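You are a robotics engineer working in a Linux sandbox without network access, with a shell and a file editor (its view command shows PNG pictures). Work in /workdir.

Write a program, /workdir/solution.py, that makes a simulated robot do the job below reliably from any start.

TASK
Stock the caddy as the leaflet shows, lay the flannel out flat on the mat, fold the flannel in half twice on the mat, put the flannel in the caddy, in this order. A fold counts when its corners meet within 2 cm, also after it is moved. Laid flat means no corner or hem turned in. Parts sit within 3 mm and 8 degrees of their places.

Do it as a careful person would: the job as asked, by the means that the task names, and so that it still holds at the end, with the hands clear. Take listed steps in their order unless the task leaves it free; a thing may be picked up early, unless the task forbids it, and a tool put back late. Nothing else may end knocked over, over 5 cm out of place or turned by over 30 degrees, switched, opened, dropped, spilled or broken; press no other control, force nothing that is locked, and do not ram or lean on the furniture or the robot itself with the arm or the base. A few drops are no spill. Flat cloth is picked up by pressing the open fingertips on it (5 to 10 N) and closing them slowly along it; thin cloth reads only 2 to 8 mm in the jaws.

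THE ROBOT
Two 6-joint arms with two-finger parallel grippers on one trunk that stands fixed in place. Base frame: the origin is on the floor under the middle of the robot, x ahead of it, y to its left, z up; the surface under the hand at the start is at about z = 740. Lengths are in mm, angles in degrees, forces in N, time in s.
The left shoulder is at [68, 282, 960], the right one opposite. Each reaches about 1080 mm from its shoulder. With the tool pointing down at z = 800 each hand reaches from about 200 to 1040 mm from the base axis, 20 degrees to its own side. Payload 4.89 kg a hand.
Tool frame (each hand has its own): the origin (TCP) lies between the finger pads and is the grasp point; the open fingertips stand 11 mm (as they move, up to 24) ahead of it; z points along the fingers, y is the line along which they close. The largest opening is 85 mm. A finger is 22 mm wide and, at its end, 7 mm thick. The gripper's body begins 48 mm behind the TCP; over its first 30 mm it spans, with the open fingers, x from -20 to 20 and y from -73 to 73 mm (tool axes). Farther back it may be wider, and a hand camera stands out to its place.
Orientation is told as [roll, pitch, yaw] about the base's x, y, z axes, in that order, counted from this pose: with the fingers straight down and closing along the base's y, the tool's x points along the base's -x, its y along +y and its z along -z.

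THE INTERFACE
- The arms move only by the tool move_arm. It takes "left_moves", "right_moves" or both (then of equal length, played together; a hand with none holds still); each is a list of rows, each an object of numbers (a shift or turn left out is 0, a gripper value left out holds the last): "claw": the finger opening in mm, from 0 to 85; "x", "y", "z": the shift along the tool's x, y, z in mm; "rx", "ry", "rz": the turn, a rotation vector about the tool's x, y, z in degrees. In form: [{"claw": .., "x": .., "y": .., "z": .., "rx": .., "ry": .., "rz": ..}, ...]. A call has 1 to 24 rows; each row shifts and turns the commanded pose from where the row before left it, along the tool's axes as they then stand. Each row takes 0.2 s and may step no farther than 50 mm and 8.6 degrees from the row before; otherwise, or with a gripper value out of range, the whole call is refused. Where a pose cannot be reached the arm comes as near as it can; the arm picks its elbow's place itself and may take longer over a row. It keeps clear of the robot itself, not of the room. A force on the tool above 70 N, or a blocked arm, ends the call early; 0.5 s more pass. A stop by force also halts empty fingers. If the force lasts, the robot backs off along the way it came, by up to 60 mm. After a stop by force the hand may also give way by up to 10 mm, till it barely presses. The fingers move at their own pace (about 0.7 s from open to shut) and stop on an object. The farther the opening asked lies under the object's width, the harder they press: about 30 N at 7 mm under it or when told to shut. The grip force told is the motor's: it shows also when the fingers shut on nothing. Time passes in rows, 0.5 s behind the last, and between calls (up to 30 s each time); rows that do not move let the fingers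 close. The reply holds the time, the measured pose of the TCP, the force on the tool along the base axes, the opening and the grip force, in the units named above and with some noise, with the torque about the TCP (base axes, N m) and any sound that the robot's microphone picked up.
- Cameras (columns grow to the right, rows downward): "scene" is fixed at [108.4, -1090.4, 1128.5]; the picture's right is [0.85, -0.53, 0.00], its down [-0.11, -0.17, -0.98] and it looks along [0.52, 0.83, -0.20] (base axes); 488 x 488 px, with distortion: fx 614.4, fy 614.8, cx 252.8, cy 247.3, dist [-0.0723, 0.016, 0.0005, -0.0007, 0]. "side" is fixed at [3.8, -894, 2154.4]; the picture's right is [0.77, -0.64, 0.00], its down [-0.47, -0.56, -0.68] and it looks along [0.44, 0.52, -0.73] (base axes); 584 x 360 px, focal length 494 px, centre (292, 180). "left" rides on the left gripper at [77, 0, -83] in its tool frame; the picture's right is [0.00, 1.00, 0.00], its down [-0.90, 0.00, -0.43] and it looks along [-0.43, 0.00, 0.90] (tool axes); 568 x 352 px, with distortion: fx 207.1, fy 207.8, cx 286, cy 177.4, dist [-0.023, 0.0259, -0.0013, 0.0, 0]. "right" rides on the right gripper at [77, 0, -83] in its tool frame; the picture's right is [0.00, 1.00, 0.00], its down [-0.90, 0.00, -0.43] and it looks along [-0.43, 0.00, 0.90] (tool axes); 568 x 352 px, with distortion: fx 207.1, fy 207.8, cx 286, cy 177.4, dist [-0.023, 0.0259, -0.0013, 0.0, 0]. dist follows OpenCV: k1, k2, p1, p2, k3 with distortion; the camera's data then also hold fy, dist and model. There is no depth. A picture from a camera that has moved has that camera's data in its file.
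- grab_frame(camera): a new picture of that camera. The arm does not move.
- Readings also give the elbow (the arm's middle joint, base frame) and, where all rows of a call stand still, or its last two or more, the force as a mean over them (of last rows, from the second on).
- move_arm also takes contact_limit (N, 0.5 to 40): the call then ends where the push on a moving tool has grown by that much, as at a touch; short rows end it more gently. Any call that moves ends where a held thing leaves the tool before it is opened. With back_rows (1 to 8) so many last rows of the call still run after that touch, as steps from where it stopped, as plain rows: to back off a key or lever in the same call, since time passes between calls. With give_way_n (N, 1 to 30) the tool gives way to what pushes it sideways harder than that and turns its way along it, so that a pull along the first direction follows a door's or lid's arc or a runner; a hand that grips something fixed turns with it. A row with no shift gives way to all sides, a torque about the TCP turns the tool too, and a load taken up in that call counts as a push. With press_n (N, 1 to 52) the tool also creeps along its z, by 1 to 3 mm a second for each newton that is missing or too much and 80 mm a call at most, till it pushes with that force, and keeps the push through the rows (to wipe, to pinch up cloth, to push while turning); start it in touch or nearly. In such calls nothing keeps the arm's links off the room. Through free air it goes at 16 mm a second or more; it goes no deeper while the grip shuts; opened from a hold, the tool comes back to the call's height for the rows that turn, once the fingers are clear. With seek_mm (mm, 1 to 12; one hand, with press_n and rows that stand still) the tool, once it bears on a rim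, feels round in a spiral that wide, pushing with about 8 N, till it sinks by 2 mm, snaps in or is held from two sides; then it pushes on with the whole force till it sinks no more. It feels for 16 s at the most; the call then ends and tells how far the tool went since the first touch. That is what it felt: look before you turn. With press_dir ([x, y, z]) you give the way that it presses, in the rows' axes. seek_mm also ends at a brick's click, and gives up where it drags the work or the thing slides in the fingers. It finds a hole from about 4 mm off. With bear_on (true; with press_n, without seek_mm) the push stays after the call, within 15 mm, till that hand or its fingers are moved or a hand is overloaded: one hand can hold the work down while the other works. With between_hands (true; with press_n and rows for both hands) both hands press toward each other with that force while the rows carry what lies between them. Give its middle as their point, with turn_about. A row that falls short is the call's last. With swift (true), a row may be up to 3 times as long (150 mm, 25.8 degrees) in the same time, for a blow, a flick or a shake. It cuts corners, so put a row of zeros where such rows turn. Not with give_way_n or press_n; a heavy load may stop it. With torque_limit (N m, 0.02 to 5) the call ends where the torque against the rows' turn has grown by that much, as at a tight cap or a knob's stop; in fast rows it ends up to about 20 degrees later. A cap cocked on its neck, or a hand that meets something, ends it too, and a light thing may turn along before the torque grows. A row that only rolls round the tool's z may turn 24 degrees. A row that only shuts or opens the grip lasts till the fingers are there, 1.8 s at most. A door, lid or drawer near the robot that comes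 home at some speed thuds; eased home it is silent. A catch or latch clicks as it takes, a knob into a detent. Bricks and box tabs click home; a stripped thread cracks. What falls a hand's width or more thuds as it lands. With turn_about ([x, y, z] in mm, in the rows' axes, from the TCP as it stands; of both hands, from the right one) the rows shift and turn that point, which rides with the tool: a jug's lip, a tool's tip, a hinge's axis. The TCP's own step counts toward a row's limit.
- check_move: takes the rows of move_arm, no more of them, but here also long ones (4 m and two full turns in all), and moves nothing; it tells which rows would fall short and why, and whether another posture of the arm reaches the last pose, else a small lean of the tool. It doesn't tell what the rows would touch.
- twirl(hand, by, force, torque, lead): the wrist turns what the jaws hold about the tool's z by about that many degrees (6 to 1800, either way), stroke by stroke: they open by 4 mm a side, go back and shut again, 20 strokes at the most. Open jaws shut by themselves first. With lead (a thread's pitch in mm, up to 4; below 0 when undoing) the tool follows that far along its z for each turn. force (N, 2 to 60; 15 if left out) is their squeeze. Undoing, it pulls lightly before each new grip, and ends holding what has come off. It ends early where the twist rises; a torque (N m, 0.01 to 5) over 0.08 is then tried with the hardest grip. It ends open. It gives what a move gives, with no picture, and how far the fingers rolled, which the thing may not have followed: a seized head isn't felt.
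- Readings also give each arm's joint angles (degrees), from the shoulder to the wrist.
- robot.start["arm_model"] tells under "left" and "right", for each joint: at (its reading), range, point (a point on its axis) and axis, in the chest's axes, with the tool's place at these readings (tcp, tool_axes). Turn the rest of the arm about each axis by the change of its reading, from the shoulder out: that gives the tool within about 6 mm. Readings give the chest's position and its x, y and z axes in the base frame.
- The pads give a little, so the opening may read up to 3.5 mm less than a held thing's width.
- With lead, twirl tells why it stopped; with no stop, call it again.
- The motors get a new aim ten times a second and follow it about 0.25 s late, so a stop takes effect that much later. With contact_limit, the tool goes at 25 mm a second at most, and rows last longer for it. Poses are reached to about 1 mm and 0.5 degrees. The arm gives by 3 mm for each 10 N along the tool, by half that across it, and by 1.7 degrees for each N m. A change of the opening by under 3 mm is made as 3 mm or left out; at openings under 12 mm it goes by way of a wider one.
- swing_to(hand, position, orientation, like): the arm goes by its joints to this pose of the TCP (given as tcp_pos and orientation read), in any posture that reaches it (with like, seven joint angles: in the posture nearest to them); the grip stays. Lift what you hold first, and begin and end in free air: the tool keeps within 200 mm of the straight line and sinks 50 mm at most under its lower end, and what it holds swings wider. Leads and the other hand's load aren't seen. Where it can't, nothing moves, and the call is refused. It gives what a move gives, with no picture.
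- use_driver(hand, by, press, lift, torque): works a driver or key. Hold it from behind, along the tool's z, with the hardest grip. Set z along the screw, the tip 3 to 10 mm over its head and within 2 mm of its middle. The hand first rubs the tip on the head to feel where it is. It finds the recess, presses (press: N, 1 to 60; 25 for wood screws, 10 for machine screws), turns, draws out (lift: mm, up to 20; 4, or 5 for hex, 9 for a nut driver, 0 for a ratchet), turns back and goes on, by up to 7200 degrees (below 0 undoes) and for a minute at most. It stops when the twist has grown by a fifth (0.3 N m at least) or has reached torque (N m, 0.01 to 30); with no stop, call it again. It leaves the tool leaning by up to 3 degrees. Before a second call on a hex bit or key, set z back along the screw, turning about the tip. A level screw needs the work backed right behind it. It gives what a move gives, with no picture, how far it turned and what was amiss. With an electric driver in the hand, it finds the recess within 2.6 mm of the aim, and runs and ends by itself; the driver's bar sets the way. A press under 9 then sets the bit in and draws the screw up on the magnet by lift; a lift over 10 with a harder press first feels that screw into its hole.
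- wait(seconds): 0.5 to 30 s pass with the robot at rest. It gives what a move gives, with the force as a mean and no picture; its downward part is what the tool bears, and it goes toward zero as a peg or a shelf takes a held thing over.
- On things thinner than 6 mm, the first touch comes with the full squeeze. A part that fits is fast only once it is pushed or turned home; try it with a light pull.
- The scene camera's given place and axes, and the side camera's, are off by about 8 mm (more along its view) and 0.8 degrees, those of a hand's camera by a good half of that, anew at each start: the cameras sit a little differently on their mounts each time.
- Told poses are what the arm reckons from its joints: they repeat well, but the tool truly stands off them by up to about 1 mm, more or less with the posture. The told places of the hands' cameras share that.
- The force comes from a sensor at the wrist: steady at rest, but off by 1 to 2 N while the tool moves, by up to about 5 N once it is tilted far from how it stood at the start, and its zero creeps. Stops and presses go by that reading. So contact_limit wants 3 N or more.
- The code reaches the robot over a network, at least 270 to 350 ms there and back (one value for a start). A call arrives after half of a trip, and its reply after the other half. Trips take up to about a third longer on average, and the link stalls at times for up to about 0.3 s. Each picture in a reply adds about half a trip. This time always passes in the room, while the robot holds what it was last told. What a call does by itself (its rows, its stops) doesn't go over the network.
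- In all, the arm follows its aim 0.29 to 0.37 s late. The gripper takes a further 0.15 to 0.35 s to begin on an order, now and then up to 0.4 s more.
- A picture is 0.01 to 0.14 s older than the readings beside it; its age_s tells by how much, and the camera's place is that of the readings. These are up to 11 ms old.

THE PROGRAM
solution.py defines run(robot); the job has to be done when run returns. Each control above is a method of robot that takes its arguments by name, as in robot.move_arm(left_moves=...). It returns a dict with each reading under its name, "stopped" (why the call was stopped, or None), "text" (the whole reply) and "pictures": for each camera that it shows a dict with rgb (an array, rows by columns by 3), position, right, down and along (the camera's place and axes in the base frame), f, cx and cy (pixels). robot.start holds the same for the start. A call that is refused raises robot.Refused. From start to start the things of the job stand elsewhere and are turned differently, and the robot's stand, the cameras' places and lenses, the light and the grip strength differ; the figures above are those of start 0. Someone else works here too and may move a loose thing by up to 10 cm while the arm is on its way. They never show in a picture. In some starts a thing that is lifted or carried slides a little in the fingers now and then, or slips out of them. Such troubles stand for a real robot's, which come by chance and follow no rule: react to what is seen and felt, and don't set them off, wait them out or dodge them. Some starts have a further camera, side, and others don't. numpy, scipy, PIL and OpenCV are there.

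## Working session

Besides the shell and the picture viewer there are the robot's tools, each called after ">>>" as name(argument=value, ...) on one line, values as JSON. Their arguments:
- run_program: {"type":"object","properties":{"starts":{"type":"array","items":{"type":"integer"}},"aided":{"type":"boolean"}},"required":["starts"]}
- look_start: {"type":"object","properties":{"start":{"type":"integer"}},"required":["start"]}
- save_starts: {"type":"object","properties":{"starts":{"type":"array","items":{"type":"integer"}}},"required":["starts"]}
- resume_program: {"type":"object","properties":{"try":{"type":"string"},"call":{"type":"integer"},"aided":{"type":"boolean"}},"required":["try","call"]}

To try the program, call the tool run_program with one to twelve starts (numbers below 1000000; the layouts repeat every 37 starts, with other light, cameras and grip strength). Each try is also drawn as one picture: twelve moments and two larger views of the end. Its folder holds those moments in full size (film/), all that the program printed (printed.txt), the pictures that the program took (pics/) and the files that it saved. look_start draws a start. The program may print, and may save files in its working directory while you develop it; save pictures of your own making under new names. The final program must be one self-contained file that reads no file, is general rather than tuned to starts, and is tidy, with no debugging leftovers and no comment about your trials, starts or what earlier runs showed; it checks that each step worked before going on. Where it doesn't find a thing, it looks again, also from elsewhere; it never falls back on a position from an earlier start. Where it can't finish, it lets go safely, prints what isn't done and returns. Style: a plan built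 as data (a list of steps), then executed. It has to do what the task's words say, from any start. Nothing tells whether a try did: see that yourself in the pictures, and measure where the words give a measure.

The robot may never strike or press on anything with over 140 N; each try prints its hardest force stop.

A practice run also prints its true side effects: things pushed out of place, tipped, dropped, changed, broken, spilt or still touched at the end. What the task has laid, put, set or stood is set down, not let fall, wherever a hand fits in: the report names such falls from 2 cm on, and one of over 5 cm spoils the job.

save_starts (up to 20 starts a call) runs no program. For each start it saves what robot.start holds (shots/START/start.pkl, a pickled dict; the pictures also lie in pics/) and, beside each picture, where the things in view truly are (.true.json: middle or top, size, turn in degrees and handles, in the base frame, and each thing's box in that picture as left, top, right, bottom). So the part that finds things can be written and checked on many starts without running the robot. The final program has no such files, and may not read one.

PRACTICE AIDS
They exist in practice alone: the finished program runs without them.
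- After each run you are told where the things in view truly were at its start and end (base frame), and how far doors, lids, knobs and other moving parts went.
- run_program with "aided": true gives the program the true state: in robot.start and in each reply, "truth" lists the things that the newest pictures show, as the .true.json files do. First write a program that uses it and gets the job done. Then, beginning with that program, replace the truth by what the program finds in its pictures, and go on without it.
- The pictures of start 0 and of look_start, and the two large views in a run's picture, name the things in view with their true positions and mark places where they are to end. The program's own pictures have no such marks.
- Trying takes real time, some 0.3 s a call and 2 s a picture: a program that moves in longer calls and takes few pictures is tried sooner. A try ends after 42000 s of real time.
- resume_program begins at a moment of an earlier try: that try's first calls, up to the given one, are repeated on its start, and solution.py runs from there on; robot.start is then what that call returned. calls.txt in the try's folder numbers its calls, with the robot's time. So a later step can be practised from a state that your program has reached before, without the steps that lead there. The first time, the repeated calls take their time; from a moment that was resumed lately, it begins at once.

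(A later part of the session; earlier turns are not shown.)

```bash
cd /workdir; ls; wc -l src/*.py; cat src/f_fold.py
```

```text
__pycache__
dev
pics
runs
shots
solution.py
src
start0
v
  328 src/a_core.py
  151 src/b_fit.py
  120 src/c_see.py
  304 src/d_bench.py
  369 src/e_stock.py
  613 src/f_fold.py
   63 src/g_plan.py
 1948 total


# ---------------------------------------------------------------- handling the flannel

FINGERTIPS = tip_ahead(0.0)
PINCH_FORCE, WIPE_FORCE, IRON_FORCE, WIPE_OPENING, STIFFNESS = 5.0, 5.5, 8.0, 14.0, 0.75
SHUTTING = np.array([1, 1, 1, 0.6, 0.3, 0, 0])
UPRIGHT = np.zeros((2, 2))
CLEAR = pose((600, -120, 950), 20)
MIDDLE = np.array(MAT_SIZE) / 2
BRINK, OVERHANG, MARGIN = -25.5, 22.0, 36.0
APPROACH = ((50, 130, 25), (12, 75, 44), (0, 45, 50), (0, 0, 50))
SCOOP = ((15, -13, 85), (15, -13, 52), (11.5, -9.5, 40), (7.5, -6.5, 28), (4, -3, 16), (0, 0, 0))


class Pinch(NamedTuple):
    """A way to pinch up a tip of the flannel: how far from its end, and with which opening."""
    bite: float
    opening: float

    def deeper(self, by):
        return Pinch(self.bite + by, self.opening + by)


CORNER_PINCH = Pinch(14.0, 40.0)


class Hem(NamedTuple):
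    """A hem in the hands: the place where it was taken, its length, how far the right and the left hand bite, and its layers."""
    place: np.ndarray
    width: float
    bites: np.ndarray
    layers: int


class Hands:
    """What the hands do with cloth. Points are given in the mat's frame, which lies at its near right corner."""

    def __init__(self, rig, bench):
        self.rig, self.bench = rig, bench
        self.reversed = dict.fromkeys(HANDS, 0.0)
        self.grips = {}
        self.corners = None

    @property
    def mat(self):
        return level_frame(self.bench.mat, MAT_TOP) @ frame(at_height(-MIDDLE, 0))

    def reaching(self, hand, point, yaw, ahead=0.0, lean=(0.0, 0.0), toward=None):
        return leant_to_reach(hand, carried(self.mat, point), yaw + self.bench.mat[2], ahead, lean, toward)

    def fingertips(self, hand):
        q = self.rig.aim[hand]
        return carried(np.linalg.inv(self.mat), q[:3] + FINGERTIPS * tool_axes(q)[:, 2])

    def span(self):
        return norm(self.fingertips("left") - self.fingertips("right"))

    def along(self):
        return bearing(self.fingertips("left") - self.fingertips("right"))

    def holds(self, hand):
        return 0.45 < self.rig.opening(hand) < 20

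    def go(self, paths, **options):
        """Move the hands, and make sure that they get there."""
        stopped = self.rig.move(paths, **options)
        if stopped:
            log("SHORT", stopped)  #D
            raise Mishap(stopped)

    def carry(self, paths, **options):
        """Move the hands, and make sure that they still hold the flannel."""
        self.go(paths, **options)
        if not all(map(self.holds, paths)):
            log("LOST")  #D
            raise Mishap("the flannel slipped from the jaws")

    def outline(self, hand, spot, half):
        return outline_in(self.rig.look(hand), self.mat, spot, half)

    def overview(self, hands=HANDS):
        """The flannel's outline, seen from high above the mat; of the hands only these move."""
        goals = {"left": self.reaching("left", (140, 180, 360), 0.0), "right": CLEAR}
        self.go({hand: [at_least(self.rig.aim[hand], 880), goals[hand]] for hand in hands}, claw={"left": 85})
        log("OVERVIEW")  #D
        return self.outline("left", MIDDLE, 460)

    def over(self, hand, tip, pinch, yaw, rise):
        """The pose in which the open fingertips stand so far above the cloth, in front of the tip."""
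        point = at_height(tip.inside(pinch.bite), 4 + rise)
        toward = tip.inward + 180 * (heading(tip.inward) @ (carried(self.mat, point) - shoulder(hand))[:2] < 0)
        return on_edge(self.reaching(hand, point, yaw + wrap(tip.inward - yaw, 180), tip_ahead(pinch.opening), toward=toward))

    def has_room(self, hand, tip, yaw):
        """Whether the hand can pinch this tip without touching the caddy or what stands in it."""
        q = self.over(hand, tip, CORNER_PINCH, yaw, 0)
        points = carried(frame(q[:3], tool_axes(q)), hand_points(CORNER_PINCH.opening, 10))
        return all(np.maximum(block.gap(points), points[:, 2] - block.top).min() > 5 for block in self.bench.caddy_blocks() + self.bench.part_blocks(None))

    def take(self, holds):
        """Look closely at each hand's tip and pinch it up, a little deeper at each try; a hold is a tip and about the hand's yaw."""
        self.go({hand: [at_least(self.rig.aim[hand], 880)] + [self.over(hand, tip, CORNER_PINCH, yaw, rise) for rise in (130, 75)]
                 for hand, (tip, yaw) in holds.items()}, claw=dict.fromkeys(holds, CORNER_PINCH.opening))
        holds = {hand: (tip.refound(self.outline(hand, tip.point, 90)), yaw) for hand, (tip, yaw) in holds.items()}
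        for hand, (tip, yaw) in holds.items():
            pinch = CORNER_PINCH
            while not self.pinch_up(hand, tip, pinch, yaw):
                pinch = pinch.deeper(4.0)
                if pinch.bite > CORNER_PINCH.bite + 8:
                    raise Mishap("the tip could not be pinched up")
                self.go({hand: [self.over(hand, tip, pinch, yaw, 75)]}, claw={hand: pinch.opening})
                tip = tip.refound(self.outline(hand, tip.point, 90))

    def pinch_up(self, hand, tip, pinch, yaw):
        """Press the open fingertips on the cloth at this tip and close them slowly; tells whether they hold it."""
        rig = self.rig
        if not self.has_room(hand, tip, yaw):
            raise Mishap("there is no room to pinch the tip")
        log("PINCH", hand, tip.point, tip.inward, norm(self.over(hand, tip, pinch, yaw, 0)[3:5]))  #D
        self.go({hand: [self.over(hand, tip, pinch, yaw, rise) for rise in (45, 15, 0)]})
        stopped = rig.grip({hand: pinch.opening * SHUTTING}, press_n=PINCH_FORCE, press_dir=downward(rig.aim[hand]))
        rig.move({hand: [shifted(rig.aim[hand], 4 * UP)]})
        log("HOLDS", hand, rig.opening(hand))  #D
        self.reversed[hand] = 180.0 * (abs(wrap(tip.inward - rig.aim[hand][5])) > 90)
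        return not stopped and self.holds(hand) and rig.opening(hand) > 1.35

    def press_on(self, spots):
        """Press each hand's fingertips on the cloth at its spot [x, y, yaw]; they come in at a slant, which lays a raised corner down."""
        self.go({hand: [self.reaching(hand, at_height(spot[:2] + ahead * heading(spot[2]), rise), spot[2], FINGERTIPS)
                        for ahead, rise in ((16, 107), (16, 27), (5, 12), (0, 6))] for hand, spot in spots.items()}, claw=dict.fromkeys(spots, WIPE_OPENING))
        self.rig.grip(dict.fromkeys(spots, [WIPE_OPENING] * 4), press_n=WIPE_FORCE)

    def slide(self, ways):
        """Drag the cloth along under the pressing fingertips, and lift them off it."""
        self.go({hand: [shifted(self.rig.aim[hand], self.mat[:3, :2] @ way)] * 2 for hand, way in ways.items()}, step=8, press_n=WIPE_FORCE)
        self.go({hand: [shifted(self.rig.aim[hand], 18 * UP)] * 3 for hand in ways}, claw=dict.fromkeys(ways, 32))

    def stroke(self, hand, corners, k, stations, level=0.0):
        """Lead the shut fingertips outward over one of these corners; a station is a depth from the corner and a rise."""
        tip = inward_from(corners, k)
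        path = [on_edge(self.reaching(hand, at_height(tip.inside(depth), level + rise), wrap(tip.inward, 180), FINGERTIPS))
                for depth, rise in ((stations[0][0], 80), *stations)]
        self.go({hand: [at_least(self.rig.aim[hand], 850), *path[:2]]}, claw={hand: 0})
        self.go({hand: path[2:]}, step=10)

    def iron(self, hand, corners, k, level=0.0):
        """Press one of these corners down, which takes the curl out of it."""
        self.stroke(hand, corners, k, ((34, 24), (12, 6)), level)
        self.rig.grip({hand: [0] * 4}, press_n=IRON_FORCE, press_dir=downward(self.rig.aim[hand]))
        self.go({hand: [shifted(self.rig.aim[hand], 50 * UP)]}, step=25)

    def let_go(self, hands):
        """Press the pinched corners on the ground and open the fingers on them, which draws the pinch out again."""
        rig = self.rig
        rig.grip({hand: [0, 0, 0, 0, 18, 18, 32, 32, 42, 42, 50] for hand in hands}, press_n=4.0, press_dir=downward(rig.aim[hands[0]]))
        rig.move({hand: [shifted(rig.aim[hand], 70 * UP)] for hand in hands}, step=35)

    def park(self, hand):
        """Open the hand and take it aside; the left arm gives way where the arms would meet."""
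        rig = self.rig
        rig.grip({hand: [50]})
        for _ in range(3):
            if not rig.move({hand: [at_least(rig.aim[hand], 900), PARKED[hand]]}):
                return
            rig.move({"left": [shifted(rig.aim["left"], (0, 60, 30))]})

    def put_down(self):
        """Bring the flannel down on the mat, if a hand still holds it, and open the hands."""
        rig = self.rig
        hand = next(filter(self.holds, HANDS), None)
        for other in HANDS[::-1]:
            if other != hand:
                self.park(other)
        if hand:
            rig.move({hand: [at_least(rig.aim[hand], 950)] + [self.held(hand, station, 45) for station in ((190, 190, 420), (90, 90, 25))]})
            rig.grip({hand: [50]})

    def fetch(self, outline):
        """Bring the flannel back to the middle of the mat, from the caddy or from the table's edge."""
        tips = [Tip(point, 90.0) for point in (outline[::15] + outline.mean(axis=0)) / 2 if point[0] > 10]
        tip = next((tip for tip in sorted(tips, key=lambda tip: norm(tip.point - MIDDLE)) if self.has_room("left", tip, 0.0)), None)
        if tip is None:
            raise Failed("the flannel lies where no hand can pinch it")
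        log("FETCH", tip)  #D
        self.park("right")
        self.go({"left": [self.over("left", tip, CORNER_PINCH, 0.0, 150)]}, claw={"left": CORNER_PINCH.opening})
        self.pinch_up("left", tip, CORNER_PINCH, 0.0)
        self.put_down()

    def held(self, hand, point, inward, lean=(0.0, 0.0)):
        """The pose in which the hand holds its tip at this point, with the cloth toward inward."""
        return self.reaching(hand, point, wrap(inward - self.reversed[hand]), FINGERTIPS, lean)

    def holding(self, point, along, span, leans=UPRIGHT):
        """The poses in which the hands hold a line that runs from this point."""
        end = point + at_height(span * heading(along), 0)
        return {"left": self.held("left", end, along + 180, leans[0]), "right": self.held("right", point, along, leans[1])}

    def follow(self, stations, **options):
        self.carry(paths_of(stations), **options)

    def stretch(self, poses, span, most, pull=3.0):
        """Widen the span until the cloth between the hands is taut; poses(span) tells where the hands are."""
        rig, pulls = self.rig, []
        for span in np.arange(span, max(span + 1, most), 7.0):
            self.follow([poses(span)] * 3)
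            pulls.append((rig.force("right") - rig.force("left"))[:2] @ heading(self.along()) / 2)
            if pulls[-1] - min(pulls) > 0.7 * pull:
                break
        log("STRETCH", span, np.round(np.array(pulls) - min(pulls), 1).tolist())  #D
        return span - max(pulls[-1] - min(pulls) - pull, 0) / STIFFNESS

    def hem_at(self, place, ahead, rise, pitch, wider=0.0):
        """The poses in which the fingertips hold a hem, with its middle so far ahead of this place [x, y, yaw].

        At a pitch of 0 the fingers point down, at 90 ahead; they are pitched otherwise where an arm needs that to reach."""
        for extra in sorted(range(-36, 37, 2), key=abs) + [0]:
            hem = self.mat @ level_frame(place) @ frame((ahead, 0, rise), turn_matrix("y", -pitch - extra))
            poses = {hand: pose_of(hem @ frame((0, SIDE[hand] * wider / 2, 0)) @ grip) for hand, grip in self.grips.items()}
            if all(Posture(hand, q).spare > 4 for hand, q in poses.items()):
                break
        return poses

    def hem_path(self, place, stations, way=1):
        """The hands' paths through these stations (ahead, rise, pitch), or with a way of -1 through their mirror images."""
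        return paths_of([self.hem_at(place, way * ahead, rise, way * pitch) for ahead, rise, pitch in stations])

    def near_ends(self, ends):
        """Where the near hem, which lies about between this right and left end, truly has its ends.

        It is seen at a slant, so that what droops over the table's edge counts with its length."""
        x, y = ends.mean(axis=0)
        goals = {"left": self.reaching("left", (max(x, BRINK - OVERHANG) - 57, y, 127), 0.0, lean=(12.0, 0.0)), "right": CLEAR}
        self.go({hand: [at_least(self.rig.aim[hand], 850), goals[hand]] for hand in HANDS}, claw={"left": 85})
        ends = ends_of(self.outline("left", (x, y), 230)) + (2, 0)
        log("ENDS", *ends)  #D
        return ends

    def draw_near(self, ends):
        """Drag the near hem by its ends to the table's edge, so that they do not turn under; returns where they are."""
        hands, slack = HANDS[::-1], np.clip(CLOTH - (ends[1, 1] - ends[0, 1]), 0, 16)
        if ends[:, 0].max() < BRINK + 12:
            return ends
        self.press_on({hand: (max(x + 16, 4), y - SIDE[hand] * 16, -45 * SIDE[hand]) for hand, (x, y) in zip(hands, ends)})
        self.slide({hand: (min(BRINK - x, 0), SIDE[hand] * (1 + slack / 2)) for hand, x in zip(hands, ends[:, 0])})
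        return np.minimum(ends, (BRINK, np.inf))

    def overhang(self, ends):
        """Push the near hem on until it stands out over the table's edge; returns its right and left end."""
        hands = HANDS[::-1]
        for behind, inset, share in ((52, 32, 1.0), (56, 32, 0.7), (64, 45, 0.7)):
            misses, slack = BRINK - OVERHANG - ends[:, 0], np.clip(CLOTH - norm(ends[1] - ends[0]), 0, 16)
            if misses.min() > -7.5 and misses.max() < 7:
                break
            ways = np.where(misses > 4, misses + 4, share * misses)
            spots = {hand: (max(x + behind, 40 if way > 0 else 12), y - SIDE[hand] * inset, -45 * SIDE[hand]) for hand, (x, y), way in zip(hands, ends, ways)}
            self.press_on(spots)
            self.slide({hand: (max(way, -8 - spots[hand][0]), SIDE[hand] * slack / 2) for hand, way in zip(hands, ways)})
            ends = self.near_ends(ends + np.outer(misses, (1, 0)))
        return ends

    def choose_grips(self, span, manners):
        """Settle how the hands are to hold a hem, so far apart; a manner tells how far the fingers point to the left, and the yaw."""
        self.grips = {}
        for hand, (toe, yaw) in manners.items():
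            slant = PAD_WIDTH / 2 * np.sin(np.radians(toe))
            tips = (0, SIDE[hand] * span / 2 + slant, abs(slant))
            self.grips[hand] = frame(tips, turn_matrix("x", toe) @ turn_matrix("z", yaw) @ TOOL_DOWN) @ frame(-FINGERTIPS * UP)
            self.reversed[hand] = -yaw

    def scoop(self, place, layers):
        """Shut the jaws on the layers that stand out over the table's edge at this place, and lift them a little; False if a hand has none."""
< truncated lines 292-375 >
... corners."""
        for least in (390, 385, 375, 365, 340):
            tip = self.draw_out(tip)
            length = norm(tip.point - self.fingertips("left")[:2])
            log("TAIL", tip.point, tip.inward, length)  #D
            if length > least and tip.point[0] > max(-35, tip.point[1] - 135) and self.has_room("right", tip, 45.0):
                return self.take({"right": (tip, 45.0)})
            self.rig.grip({"left": [50]})
            self.go({"left": [shifted(self.rig.aim["left"], 80 * UP)], "right": [CLEAR]})
        raise Mishap("no opposite corner was found")

    def open_up(self, outline):
        """Get the heaped flannel by two neighbouring corners and smooth it: lay it as a triangle, and take the left hand to the apex."""
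        tips = [tip_at(outline, extreme(outline, angle)) for angle in (233, 180, 135, 45)]
        tips = [tip for tip in tips if tip.point.min() > -20 and self.has_room("left", tip, 0.0)]
        if not tips:
            return self.fetch(outline)
        self.take_diagonal(tips[(self.tried.count(self.open_up) - 1) % len(tips)])
        span = self.span() - 10
        leans = leans_of(self.holding((260, 30, 290), 90, span + 20))

        def poses(span, ahead=260.0, rise=290.0):
            return self.holding((ahead, 30, rise), 90, span, min(1.0, rise / 250) * leans)

        self.follow([poses(span, 90, 150), poses(span)], step=35)
        span = self.stretch(poses, span, min(span + 70, 430), 1.5)
        log("LAY triangle", span)  #D
        self.follow([poses(span, 260, 255), poses(span, 150, 130), poses(span, 50, 40), poses(span, 15, 12)], step=35)
        self.let_go(["left"])
        outline = self.overview(["left"])
        apex = tip_at(outline, extreme(outline, 0))
        way = 70 * heading(bearing(apex.point - self.fingertips("right")[:2]) - 96)
        self.press_on({"left": at_height(apex.inside(34), 0.0)})
        self.slide({"left": way})
        outline = self.overview(["left"])
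        self.take({"left": (tip_at(outline, extreme(outline, -15)), 0.0)})
        log("SPAN", self.span())  #D
        if not 170 < self.span() < 320:
            raise Mishap("the held corners are not neighbours")
        self.draw_over_edge()

    def smooth(self, outline):
        """Take the open flannel by its near corners and smooth it."""
        right, _, _, left = corners_of(outline)
        along = bearing(left - right)
        self.take({"right": (Tip(right, along - 45), 45.0), "left": (Tip(left, along - 135), -45.0)})
        self.draw_over_edge()

    def draw_over_edge(self):
        """Hang the held hem before the table and draw the flannel up over the edge, which smooths out its other end."""
        span, turn = self.span() - 10, 90 - self.along()

        def poses(span, ahead=-50.0, rise=335.0, share=0.0):
            lean = np.array([[8.0, 0.0], [30.0, 22.0]]) * min(1.0, rise / 150)
            return self.holding((ahead, MARGIN + 12, rise), 90 - share * turn, span, lean)

        self.follow([poses(span, 35, 150, 1.0), poses(span, 35, 300, 0.7), poses(span, 10, 335, 0.35), poses(span)], step=35)
        span = self.stretch(poses, span, 310)
        log("LAY edge", span)  #D
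        self.follow([poses(span, *station) for station in ((-80, 335), (-80, 170), (200, 200), (235, 150), (235, 20))], step=30)
        self.rig.grip(dict.fromkeys(HANDS, [30]))
        self.go({hand: [shifted(self.rig.aim[hand], (-10, -10, 70))] for hand in HANDS})
        self.tried.clear()

    def fling(self, outline):
        """Lift the near hem, pull it taut, fling the flannel out over the mat and draw it back."""
        self.take_by_faces(self.draw_near(ends_of(outline)), {"left": (15.0, -90.0), "right": (40.0, -90.0)})
        place = np.array([0.0, MARGIN + CLOTH / 2, 0.0])

        def poses(wider, ahead=136.0, rise=317.0):
            return self.hem_at(place, ahead, rise, 40.0, wider)

        self.follow([poses(-3, 26, 147), poses(-3)], step=35)
        wider = self.stretch(poses, -3, 30, 1.5)
        log("LAY fling", wider)  #D
        self.follow([poses(wider, 186)] * 4)
        self.follow([poses(wider, *station) for station in FLING], step=149, turn=25, swift=True)
        self.release_hem(place, (*FLING[-1], 40.0), -28.0)
        self.flings += 1

    def brush_corners(self, outline):
        """Sweep outward over the corners that do not show whole; that turns back those that stand up or lie on top."""
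        self.park("right")
        for k, gap in enumerate(misfit(outline, self.corners)[:, 0]):
            if gap > WHOLE:
                low = 11.0 if gap < 10.5 else 4.5
                log("BRUSH", k, gap)  #D
                self.stroke("left", self.corners, k, ((2 * gap + 20, 24), (2 * gap + 20, low), (2 * gap + 9, low), (2 * gap - 9, 12), (-6, low + 2), (-6, 30)))

    def iron_corners(self, outline):
        """Press down the corners that show whole; one that curls under would only be creased."""
        self.park("right")
        for k in np.flatnonzero(misfit(outline, self.corners)[:, 0] < WHOLE + 1):
            log("IRON", k)  #D
            self.iron("left", self.corners, k)

    def corner_gaps(self, outline):
        """How much each corner lacks, if the flannel lies square and with straight hems; else None."""
        if coverage(outline) < 0.9:
            return None
        self.corners = square_of(outline)
        sides, strays = sides_of(self.corners), misfit(outline, self.corners)
        log("FLAT?", coverage(outline), sides, strays[:, 5:-4].max(), strays[:, 0])  #D
        square = sides.min() > CLOTH - 7 and sides.max() < CLOTH + 16 and strays[:, 5:-4].max() < 9.7
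        return strays[:, 0] if square else None

    def ways_for(self, outline):
        """The ways to go on with a flannel that has this outline, best first; none if it lies flat."""
        gaps, corners, ironed = self.corner_gaps(outline), corners_of(outline), self.iron_corners in self.tried
        whole = gaps is not None and gaps.max() < 9.7 + 1.5 * ironed + 2.5 * (self.flings > 5)
        if whole and ironed:
            return []
        hem, bow = sides_of(corners)[3], misfit(outline, corners)[3].max()
        log("HEM", hem, coverage(outline), bow)  #D
        opened = 265 < hem < 335 and coverage(outline) > 0.4
        pinchable = corners[[0, 3], 0].min() > -15 and self.has_room("right", Tip(corners[0], 45.0), 45.0)
        suits = {self.brush_corners: gaps is not None and WHOLE < gaps.max() < 24,
                 self.iron_corners: whole,
                 self.fling: opened and hem > 285 and bow < 14 and corners[0, 1] > -12,
                 self.smooth: opened and pinchable}
        return [way for way in suits if suits[way] and way not in self.tried] + [self.open_up]

    def spread(self):
        """Open, smooth, fling, brush and iron the flannel, whichever its outline calls for and has not just been tried, until it lies flat."""
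        self.tried, self.flings = [], 0
        self.put_down()
        while self.rig.reading["t"] < TIME_ALLOWED:
            try:
                outline = self.overview()
                ways = self.ways_for(outline)
                if not ways:
                    return
                self.tried.append(ways[0])
                self.rig.report("flannel: " + ways[0].__name__.replace("_", " "))
                ways[0](outline)
            except Mishap as mishap:
                where()  #D
                self.rig.report(f"putting the flannel down: {mishap}")
                self.put_down()
        raise Failed("the flannel would not lie flat")


# ---------------------------------------------------------------- folding the flannel

LAY_HALF = ((63, 318, 0),) * 4 + ((63, 297, 0), (42, 279, -3), (-33, 258, -10), (-141, 224, -22), (-191, 190, -30), (-198, 155, -30))
OFF_THE_RACK = 4.0
LIFT_PACKET = ((55, 110, 40), (90, 190, 25), (100, 255, 15))
LAY_PACKET = ((205, 255, 15), (205, 225, 15), (205, 206, 15), (193, 184, 18), (150, 155, 25), (72, 98, 32), (24, 52, 35), (0, 22, 35))


class Folder(Spreader):
    """Folds the flannel and puts it away."""

    def lower_hem(self, hem, place, way):
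        """Bring the held hem over the one that lies about at this place; returns that one's right and left end, and whether they lie out.

        The right end may droop or curl, so it is taken to lie no farther from the left one than the hem is long."""
        self.carry(self.hem_path(place, [(-61, 64, -20)], way), step=25)
        tips = {hand: Tip(placed((0, SIDE[hand] * hem.width / 2), place), place[2] - SIDE[hand] * (90 + 45 * way)) for hand in HANDS[::-1]}
        outlines = {hand: self.outline(hand, tip.point, 110) for hand, tip in tips.items()}
        right, left = ends = [tip.squared(outlines[hand]) for hand, tip in tips.items()]
        log("LOWER", *ends, [norm(outlines[hand] - end).min().round(1) for hand, end in zip(tips, ends)])  #D
        right = left + unit(right - left) * np.clip(norm(right - left), CLOTH / hem.layers - 2, CLOTH / hem.layers + 6)
        return np.array([right, left]), all(norm(outlines[hand] - end).min() < 13 for hand, end in zip(tips, ends))

    def lay_on(self, hem, ends, way):
        """Lay the held hem on the one that has these ends."""
        yaw, slack = line_between(*ends)[2], hem.layers - 1
        goal = line_between(*ends - np.outer(hem.bites + 5 * slack, way * heading(yaw)) + 2 * slack * heading(yaw - 90))
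        stations = (-35, 36, -25), (0, 13 + 3 * hem.layers, -27)
        self.carry(self.hem_path(goal, stations, way), step=15)
        self.release_hem(goal, stations[-1], 20, hem.layers, way)

    def lay_double(self, hem, end, yaw, way):
        """Lift the flannel by the held hem and lay it double, turned by this yaw and so that the right ends of its hems lie at this point.

        The crease comes to lie behind the hems, or with a way of -1 ahead of them."""
        top, place = np.array([70.0, hem.place[1], 0.0]), at_height(end + hem.width / 2 * heading(yaw + 90), yaw)
        self.follow([self.hem_at(hem.place, 55, 157, 40), self.hem_at(top, 0, 318, 20)]
                    + [self.hem_at(top + share * (place - top), 60 * share * way, 318, 20 * (1 - share)) for share in (0.25, 0.5, 0.75, 1.0)], step=30)
        for play in (6, 6, 8, 10):
            self.carry(self.hem_path(place, LAY_HALF, way), step=25)
            ends, whole = self.lower_hem(hem, place, way)
            miss = end[0] - ends[0, 0]
            if whole and abs(miss) < play:
                return self.lay_on(hem, ends, way)
            self.carry(self.hem_path(place, [(-28, 183, -10)], way))
            place[0] += 0.85 * miss
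        raise Mishap("the lower hem would not lie out")

    def check_folds(self, outline, length, width, yaw=0.0, play=16.0):
        """Make sure that the flannel lies as an oblong of this size, turned by about this yaw, with sides that are straight within the play."""
        turn = turn_matrix("z", yaw)[:2, :2]
        self.corners = square_of(outline @ turn) @ turn.T
        misses, strays = sides_of(self.corners) - (length, width, length, width), misfit(outline, self.corners)
        log("FOLDED", sides_of(self.corners), strays.max(axis=1), self.corners.round().tolist())  #D
        if misses.min() < -12 or misses.max() > 18 or strays.max() > play:
            raise Mishap("the flannel does not lie as a neat oblong")

    def fold_once(self):
        """Take the flannel by its near hem and lay it double, turned a quarter, with one end over the table's edge."""
        hem = self.take_by_faces(self.draw_near(self.corners[[0, 3]]), {"left": (26.0, 90.0), "right": (35.0, 90.0)})
        self.lay_double(hem, (BRINK - OVERHANG, 55.0), -90.0, 1)
        self.check_folds(self.overview(), CLOTH, CLOTH / 2)

    def fold_again(self):
        """Take the doubled flannel by its near end and lay it double, aslant, with the tip of its open corner over the table's edge."""
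        hem = self.take_by_faces(self.corners[[0, 3]], {"left": (-22.0, 90.0), "right": (34.0, 90.0)}, 2)
        self.lay_double(hem, (BRINK - OVERHANG - 5, 150.0), -45.0, -1)
        self.check_folds(self.overview(), CLOTH / 2, CLOTH / 2, -45)

    def take_packet(self):
        """Take the folded flannel by the faces of its open corner and lift it; returns how far the fingers bite."""
        for _ in range(3):
            self.check_folds(self.overview(), CLOTH / 2, CLOTH / 2, -45)
            self.park("right")
            place = np.array([BRINK - 1.5, self.corners[0, 1], 0.0])
            self.choose_grips(0, {"left": (0.0, 90.0)})
            if self.scoop(place, 4):
                self.carry(self.hem_path(place, LIFT_PACKET), step=25)
                self.rig.look("scene")  #D
                return place[0] - self.corners[0, 0]
        raise Mishap("the folded flannel could not be taken")

    def rest_on_mat(self, bite):
        """Lay the held flannel wholly on the mat, let it settle with the jaws eased, and lift it again."""
        place = np.array([bite + 6, 150.0, 0.0])
        self.carry(self.hem_path(place, LAY_PACKET[:-1] + ((0, 12, 50),)), step=20)
        self.rig.look("left")  #D
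        for station, opening in (((6, 20, 50), 20), ((0, 12, 50), 0)):
            self.rig.move(self.hem_path(place, [station] * 8), claw={"left": opening})
            log("HOLDS rest", self.rig.opening("left"))  #D
            self.rig.look("left")  #D
        self.carry(self.hem_path(place, LIFT_PACKET), step=25)

    def stow(self):
        """Lift the folded flannel by its open corner and lay it along the diagonal of the caddy's tray."""
        tray = self.bench.in_caddy(TRAY_MIDDLE)
        tray = at_height(carried(np.linalg.inv(self.mat), at_height(tray, MAT_TOP)), tray[2] - self.bench.mat[2])
        bite = self.take_packet()
        self.rest_on_mat(bite)
        place = at_height(placed((CLOTH / 8 ** 0.5 - bite - 8) * heading(135) - (OFF_THE_RACK, 0), tray), tray[2] - 45)
        self.carry(self.hem_path(place, LAY_PACKET), step=20)
        self.release_hem(place, LAY_PACKET[-1], -22, 4)
        self.check_tray(tray)
        self.iron("right", np.array([placed(corner, tray) for corner in self.corners]), 3, TRAY_FLOOR - MAT_TOP + 2 * LAYER)
        self.check_tray(tray)

    def check_tray(self, tray):
        """Make sure that the flannel lies as a neat square within the walls of the tray."""
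        goals = {"left": PARKED["left"], "right": self.reaching("right", at_height(tray[:2] + (40, 0), 200), 0.0)}
        self.go({hand: [at_least(self.rig.aim[hand], 880), goals[hand]] for hand in HANDS}, claw={"right": 85})
        log("STOWED")  #D
        outline = outline_in(self.rig.look("right"), self.mat @ level_frame(tray, 10.0), (0, 0), 160, 1)
        self.check_folds(outline, CLOTH / 2, CLOTH / 2, play=26.0)
        if np.abs(outline).max() > 112:
            raise Mishap("the flannel lies on a wall of the tray")
```

```bash
cd /workdir; cat src/g_plan.py; cat src/a_core.py
```

```text
# ---------------------------------------------------------------- the job

ROUNDS = 4


class Step(NamedTuple):
    """What a step is for, the action that does and checks it, and the step to go back to if it goes wrong."""
    text: str
    action: Callable
    back_to: str = ""


def plan_for(stocker, folder):
    spread = "lay the flannel out flat"
    return [Step("find the mat, the caddy and the parts", stocker.survey),
            *[Step(f"seat {name}", partial(stocker.try_to_stock, index)) for index, name in enumerate(SEAT_NAMES)],
            Step("seat the parts that had to wait", stocker.stock_the_rest),
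            Step(spread, folder.spread),
            Step("fold the flannel in half", folder.fold_once, spread),
            Step("fold the flannel in half again", folder.fold_again, spread),
            Step("see where the caddy stands", stocker.revisit),
            Step("put the flannel in the caddy", folder.stow, spread),
            Step("take the hands clear", partial(let_go_safely, stocker.rig))]


def let_go_safely(rig):
    """Set down whatever a hand still holds, open the hands and take them out of the way."""
    for hand in HANDS:
        if rig.reading[hand + "_grasp_force"] > 5 and rig.opening(hand) > 0.45:
            rig.move({hand: [shifted(rig.aim[hand], (TABLE + 20 - rig.aim[hand][2]) * UP)]}, contact_limit=5.0)
            rig.grip({hand: [min(rig.opening(hand) + 12, 85)]})
    rig.move({hand: [at_least(rig.aim[hand], 930), PARKED[hand]] for hand in HANDS})


def run(robot):
    rig, bench = Rig(robot), Bench()
    folder = Folder(rig, bench)
    plan = plan_for(Stocker(rig, bench), folder)
    texts, index, rounds = [step.text for step in plan], 0, 1
    try:
        while index < len(plan):
            try:
                log("STEP", texts[index], rig.reading["t"])  #D
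                rig.report(texts[index])
                plan[index].action()
                index += 1
            except Mishap as mishap:
                where()  #D
                rig.report(f"going back: {mishap}")
                rig.look("scene")  #D
                rounds += 1
                if rounds > ROUNDS or not plan[index].back_to:
                    folder.put_down()
                    raise Failed("it went wrong at every try") from None
                index = texts.index(plan[index].back_to)
    except (Failed, robot.Refused) as error:
        print(f"Stopped: {error}. Not done: {'; '.join(texts[index:-1])}.")
        log("FAILED", error)  #D
        let_go_safely(rig)
    finally:  #D
        pickle.dump(_PICS, open("pics.pkl", "wb"))  #D
"""Stock the polishing caddy, then spread the flannel, fold it twice and put it in the caddy.

Lengths are in mm, angles in degrees, places in the base frame. A hand's pose is the vector
[x, y, z, lean_x, lean_y, yaw]: the tool is turned by yaw about the vertical and then leant, so
that the fingers point toward (lean_x, lean_y) by as many degrees as that vector is long.
"""
import itertools
from contextlib import suppress
from functools import cached_property, lru_cache, partial
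from typing import Callable, NamedTuple
import pickle, time  #D

import cv2
import numpy as np
from scipy import ndimage, optimize, spatial
from scipy.spatial.transform import Rotation

HANDS = ("left", "right")
UP = np.array([0.0, 0.0, 1.0])
TOOL_DOWN = np.diag([-1.0, 1.0, -1.0])
PAD_WIDTH = 22.0
_LOG = open("log.txt", "w")  #D
_PICS = []  #D
np.set_printoptions(precision=1, suppress=True, linewidth=200)  #D
def log(*a):  #D
    print(*[round(float(x), 2) if isinstance(x, (float, np.floating)) else x for x in a], file=_LOG); _LOG.flush()  #D


def where():  #D
    import traceback, sys  #D
    log("MISHAP", " < ".join(f"{f.name}:{f.lineno}" for f in traceback.extract_tb(sys.exc_info()[2])))  #D


class Mishap(Exception):
    """A thing is not where it was thought to be; a new look and a new try may help."""


class Failed(Exception):
    """A step could not be done."""


# ---------------------------------------------------------------- geometry

def heading(angle):
    return np.array([np.cos(np.radians(angle)), np.sin(np.radians(angle))])


def bearing(vector):
    return float(np.degrees(np.arctan2(vector[1], vector[0])))


def wrap(angle, period=360.0):
    return (angle + period / 2) % period - period / 2


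def norm(vector):
    return np.linalg.norm(vector, axis=-1)


def unit(vector):
    return np.asarray(vector, float) / max(norm(vector), 1e-9)


def across(vector):
    """The plane vector turned a quarter turn to the left."""
    return np.array([-vector[1], vector[0]])


def at_height(point, z):
    return np.array([point[0], point[1], z], float)


def pose(point, yaw=0.0, lean=(0.0, 0.0)):
    return np.array([*point[:3], *lean, yaw], float)


def shifted(q, offset):
    return q + np.array([*offset, 0.0, 0.0, 0.0])


def at_least(q, z):
    return shifted(q, max(0.0, z - q[2]) * UP)


def lean_matrix(lean):
    return Rotation.from_rotvec([lean[1], -lean[0], 0.0], degrees=True).as_matrix()


def tool_axes(q):
    return lean_matrix(q[3:5]) @ turn_matrix("z", q[5]) @ TOOL_DOWN


def downward(q):
    """The downward direction in the tool's axes."""
    return (-tool_axes(q)[2]).tolist()


def turn_matrix(axis, angle):
    return Rotation.from_euler(axis, angle, degrees=True).as_matrix()


def frame(point, axes=np.eye(3)):
    return np.block([[axes, np.array(point, float)[:, None]], [np.zeros((1, 3)), np.ones((1, 1))]])


def level_frame(place, z=0.0):
    """The frame at a place [x, y, yaw] of the table."""
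    return frame(at_height(place, z), turn_matrix("z", place[2]))


def carried(matrix, points):
    return np.asarray(points, float) @ matrix[:3, :3].T + matrix[:3, 3]


def pose_of(tool):
    """The pose of a hand whose tool has this frame."""
    lean = unit(tool[:2, 2]) * np.degrees(np.arccos(np.clip(-tool[2, 2], -1, 1)))
    return pose(tool[:3, 3], bearing((lean_matrix(lean).T @ tool[:3, :3] @ TOOL_DOWN)[:, 0]), lean)


def tip_ahead(opening):
    """How far the fingertips stand ahead of the TCP; the linkage swings them forward as they shut."""
    return np.sqrt(57.15 ** 2 - (opening / 2 - 5.1) ** 2) - 32.8


# ---------------------------------------------------------------- the arms

SIDE = {"left": 1.0, "right": -1.0}
UPPER_ARM, FOREARM, WRIST_SIDE, WRIST_AHEAD, WRIST_TO_TCP = 425.0, 392.0, 134.0, 100.0, 242.0


def shoulder(hand):
    return np.array([60.0, 420.0 * SIDE[hand], 960.0])


class Posture:
    """Where the joints of an arm lie for a pose of its hand."""

    def __init__(self, hand, q):
        axes, base, side = tool_axes(q), shoulder(hand), SIDE[hand]
        self.wrist = q[:3] - WRIST_TO_TCP * axes[:, 2]
        flat = (self.wrist - base)[:2]
        self.azimuth = bearing(flat) + side * np.degrees(np.arcsin(min(1.0, WRIST_SIDE / norm(flat))))
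        ahead, normal = at_height(heading(self.azimuth), 0), at_height(heading(self.azimuth + 90), 0)
        link = np.cross(axes[:, 2], normal)
        self.regular = norm(link)
        link = unit(link)
        self.inner_wrist = self.wrist - WRIST_AHEAD * link
        self.forearm_end = self.inner_wrist + side * WRIST_SIDE * normal
        out, rise = (self.forearm_end - base) @ ahead, self.forearm_end[2] - base[2]
        span = np.hypot(out, rise)
        self.spare = min(UPPER_ARM + FOREARM - span, span - 200.0)
        cosine = (UPPER_ARM ** 2 + span ** 2 - FOREARM ** 2) / (2 * UPPER_ARM * span)  #D
        lift = np.arctan2(rise, out) + np.arccos(np.clip(cosine, -1, 1))  #D
        self.elbow = base + UPPER_ARM * (np.cos(lift) * ahead + np.sin(lift) * UP)  #D
        self.roll = np.degrees(np.arctan2(np.cross(-link, axes[:, 0]) @ axes[:, 2], -link @ axes[:, 0]))
        self.roll += 360 * np.round((self.azimuth - q[5] - self.roll) / 360)

    def underside(self):
        """Points under the wrist's joints."""
        disc = np.insert(45 * heading(np.arange(0, 360, 45)).T, 2, -62, axis=1)
        return np.vstack([joint + disc for joint in (self.wrist, self.inner_wrist, self.forearm_end)])

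    def fine(self, spare=10.0):
        return self.spare >= spare and abs(self.roll) <= 170 and self.regular > 0.3


def leant_to_reach(hand, point, yaw, ahead=0.0, lean=(0.0, 0.0), toward=None):
    """The pose with this point so far ahead of the TCP, and with this lean.

    Where the arm needs that, it leans farther: away from the shoulder, or else along the bearing toward."""
    way = heading(bearing(point - shoulder(hand)) if toward is None else toward)
    for extra in np.arange(0.0, 70.0 - norm(lean), 2.0):
        q = pose(point, yaw, lean + extra * way)
        q = shifted(q, -ahead * tool_axes(q)[:, 2])
        if Posture(hand, q).spare >= 10:
            break
    return q


# ---------------------------------------------------------------- pictures

class View:
    """A picture of a hand's camera, with the camera's frame and lens and with the frame and opening of the hand."""

    def __init__(self, data, hand, tool, opening):
        self.rgb, self.hand, self.tool, self.opening = data["rgb"].astype(np.float32), hand, tool, opening
        self.told = frame(data["position"], Rotation.from_matrix(np.column_stack([data["right"], data["down"], data["along"]])).as_matrix())
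        self.lens = np.array([[data["f"], 0, data["cx"]], [0, data.get("fy", data["f"]), data["cy"]], [0, 0, 1]], float)
        self.dist = np.array(data.get("dist", np.zeros(5)), float)
        self.mount(np.zeros(6))

    @cached_property
    def tones(self):
        """For each pixel: log red over green, log blue over green, and log green."""
        red, green, blue = np.moveaxis(np.log(cv2.GaussianBlur(self.rgb, (0, 0), 0.6) + 2), -1, 0)
        return np.stack([red - green, blue - green, green], -1)

    def mount(self, error):
        """Correct the told place by the shift and the turn with which the camera sits on its mount."""
        self.position = carried(self.told, error[:3])
        self.axes = self.told[:3, :3] @ Rotation.from_rotvec(error[3:], degrees=True).as_matrix()

    def shows(self, points):
        """Which of the points lie within the picture and not behind the fingers."""
        pixels = self.project(points)
        inside = (pixels > 4).all(-1) & (pixels < np.array(self.rgb.shape[1::-1]) - 5).all(-1)
        eye, ray = (self.position - self.tool[:3, 3]) @ self.tool[:3, :3], (np.asarray(points, float) - self.position) @ self.tool[:3, :3]
        _, y, z = np.moveaxis(eye + ray * (eye[0] - PAD_WIDTH / 2) / np.maximum(-ray[..., :1], 1e-6), -1, 0)
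        behind = tip_ahead(self.opening) + 4 - z
        between = (np.abs(y) < 0.85 * self.opening / 2 - 3) & (z > -35)
        return inside & ((behind < 0) | between | (np.abs(y) > self.opening / 2 + 14 + behind))

    def project(self, points):
        """Pixels of the points; far outside the picture for those that the camera cannot see."""
        local = (np.asarray(points, float) - self.position) @ self.axes
        depth = np.maximum(local[..., 2], 1e-3)
        x, y = local[..., 0] / depth, local[..., 1] / depth
        r2 = np.minimum(x * x + y * y, 4.0)
        k1, k2, p1, p2, k3 = self.dist
        gain = 1 + r2 * (k1 + r2 * (k2 + r2 * k3))
        u = x * gain + 2 * p1 * x * y + p2 * (r2 + 2 * x * x)
        v = y * gain + p1 * (r2 + 2 * y * y) + 2 * p2 * x * y
        pixels = np.stack([u, v], -1) * self.lens.diagonal()[:2] + self.lens[:2, 2]
        return np.where(r2[..., None] < 4.0, pixels, -1000.0)

    def sample(self, image, points, outside=0.0):
        """The image's values at the pixels where a two-dimensional array of points appears."""
        pixels = self.project(points).astype(np.float32)
        return cv2.remap(image.astype(np.float32), pixels[..., 0], pixels[..., 1], cv2.INTER_LINEAR,
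                         borderMode=cv2.BORDER_CONSTANT, borderValue=(outside,) * 3)

    def edge_strength(self, lines):
        """How fast the colour changes along these lines of pixels; changes of shade count less."""
        slope = slopes(self.rgb, lines)
        return norm(slope - 0.6 * slope.mean(axis=-1, keepdims=True))


def slopes(image, lines):
    return ndimage.gaussian_filter1d(cv2.remap(image, lines[..., 0], lines[..., 1], cv2.INTER_CUBIC), 1.5, axis=1, order=1, mode="nearest")


# ---------------------------------------------------------------- the robot

class Rig:
    """The robot, driven by poses in the base frame."""

    def __init__(self, robot):
        self.robot = robot
        self.reading = robot.start
        self.aim = {hand: self.pose(hand) for hand in HANDS}
        self.mounts = {hand: np.zeros(6) for hand in HANDS}
        self.eyes = {}

    def tool(self, hand):
        axes = Rotation.from_euler("xyz", self.reading[hand + "_orientation"], degrees=True).as_matrix() @ TOOL_DOWN
        return frame(self.reading[hand + "_tcp_pos"], axes)

    def pose(self, hand, tool=None):
        q = pose_of(self.tool(hand) if tool is None else tool)
        roll = -SIDE[hand] * self.reading[hand + "_joint angles"][6]
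        q[5] += 360 * np.round((Posture(hand, q).roll - roll) / 360)
        return q

    def opening(self, hand):
        return self.reading[hand + "_opening"]

    def force(self, hand):
        return np.array(self.reading[hand + "_ft_force"], float)

    def report(self, text):
        print(f"{self.reading['t']:5.0f} s  {text}")

    def send(self, rows, **options):
        """One call of move_arm; returns why it was stopped, or None."""
        t0 = time.time()  #D
        self.reading = self.robot.move_arm(**{hand + "_moves": moves for hand, moves in rows.items()}, **options)
        log("   t", self.reading["t"], "w", round(time.time() - t0), "n", len(list(rows.values())[0]), options or "", (self.reading["stopped"] or "")[:150], *[f"{h[0].upper()} {self.pose(h)} F{self.force(h)} o{self.opening(h)} g{self.reading[h + '_grasp_force']}" for h in rows])  #D
        return self.reading["stopped"]

    def move(self, paths, step=45.0, turn=8.4, claw=None, **options):
        """Lead the hands together through their lists of poses; returns why they were stopped, or None."""
        paths = {hand: np.vstack([self.aim[hand], path]) for hand, path in paths.items()}
        legs = np.array([np.diff(path, axis=0) for path in paths.values()])
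        turn /= 1 + max(norm(path[:, 3:5]).max() for path in paths.values()) / 200
        counts = np.maximum(norm(legs[..., :3]) / step, norm(legs[..., 3:]) / turn).max(axis=0)
        counts = np.maximum(np.ceil(counts - 1e-6), 1).astype(int)
        marks = np.concatenate([[0]] + [leg + np.arange(1, n + 1) / n for leg, n in enumerate(counts)])
        poses = {hand: np.column_stack([np.interp(marks, np.arange(len(path)), column) for column in path.T]) for hand, path in paths.items()}
        for batch in np.array_split(np.arange(1, len(marks)), np.ceil((len(marks) - 1) / 24)):
            rows = {hand: [row_between(way[k - 1], way[k]) for k in batch] for hand, way in poses.items()}
            for hand in set(rows) & set(claw or ()):
                rows[hand][0]["claw"] = float(claw[hand])
            stopped = self.send(rows, **options)
            misses = {hand: self.pose(hand) - way[batch[-1]] for hand, way in poses.items()}
            for hand, miss in misses.items():
                astray = stopped or norm(miss[:3]) > 5 or norm(miss[3:]) > 2
                if astray and not stopped: log("   ASTRAY", hand, miss, [l[:200] for l in self.reading["text"].split("\n") if ":" not in l[:25]][:1])  #D
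                self.aim[hand] = poses[hand][batch[-1]] + (miss if astray or "press_n" in options else 0)
            if stopped or max(norm(miss[:3]) for miss in misses.values()) > 15:
                return stopped or "fell short"
        return None

    def grip(self, openings, **options):
        """Take the jaws through their lists of openings while the arms stand still."""
        stopped = self.send({hand: [{"claw": float(w)} for w in widths] for hand, widths in openings.items()}, **options)
        if stopped or options:
            self.aim.update({hand: self.pose(hand) for hand in openings})
        return stopped

    def look(self, camera):
        reply = self.robot.grab_frame(camera=camera)
        hand = camera if camera in HANDS else "left"
        view = View(reply["pictures"][camera], hand, self.tool(hand), self.opening(hand))
        view.mount(self.mounts.get(camera, np.zeros(6)))
        if camera in self.eyes:
            view.tool = view.told @ np.linalg.inv(self.eyes[hand])
            self.aim[hand] = self.pose(hand, view.tool)
        view.index = len(_PICS); _PICS.append(dict(reply["pictures"][camera], rgb=cv2.imencode(".jpg", np.ascontiguousarray(reply["pictures"][camera]["rgb"][..., ::-1]), [cv2.IMWRITE_JPEG_QUALITY, 97, cv2.IMWRITE_JPEG_SAMPLING_FACTOR, cv2.IMWRITE_JPEG_SAMPLING_FACTOR_444])[1].tobytes(), cam=camera, mount=self.mounts.get(camera), tool=view.tool, truth=reply.get("truth"), reading={k: v for k, v in self.reading.items() if k.startswith(HANDS) or k == "t"}))  #D
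        fl = [t for t in reply.get("truth") or [] if t["name"] == "flannel"]  #D
        log("   pic", view.index, camera, *([np.array(fl[0]["own_corners"]).astype(int).tolist(), fl[0]["top_z"], fl[0]["lies_open"]] if fl else []))  #D
        return view


def row_between(a, b):
    axes = tool_axes(a)
    turn = Rotation.from_matrix(axes.T @ tool_axes(b)).as_rotvec(degrees=True)
    return dict(zip(("x", "y", "z", "rx", "ry", "rz"), map(float, [*axes.T @ (b - a)[:3], *turn])))
```

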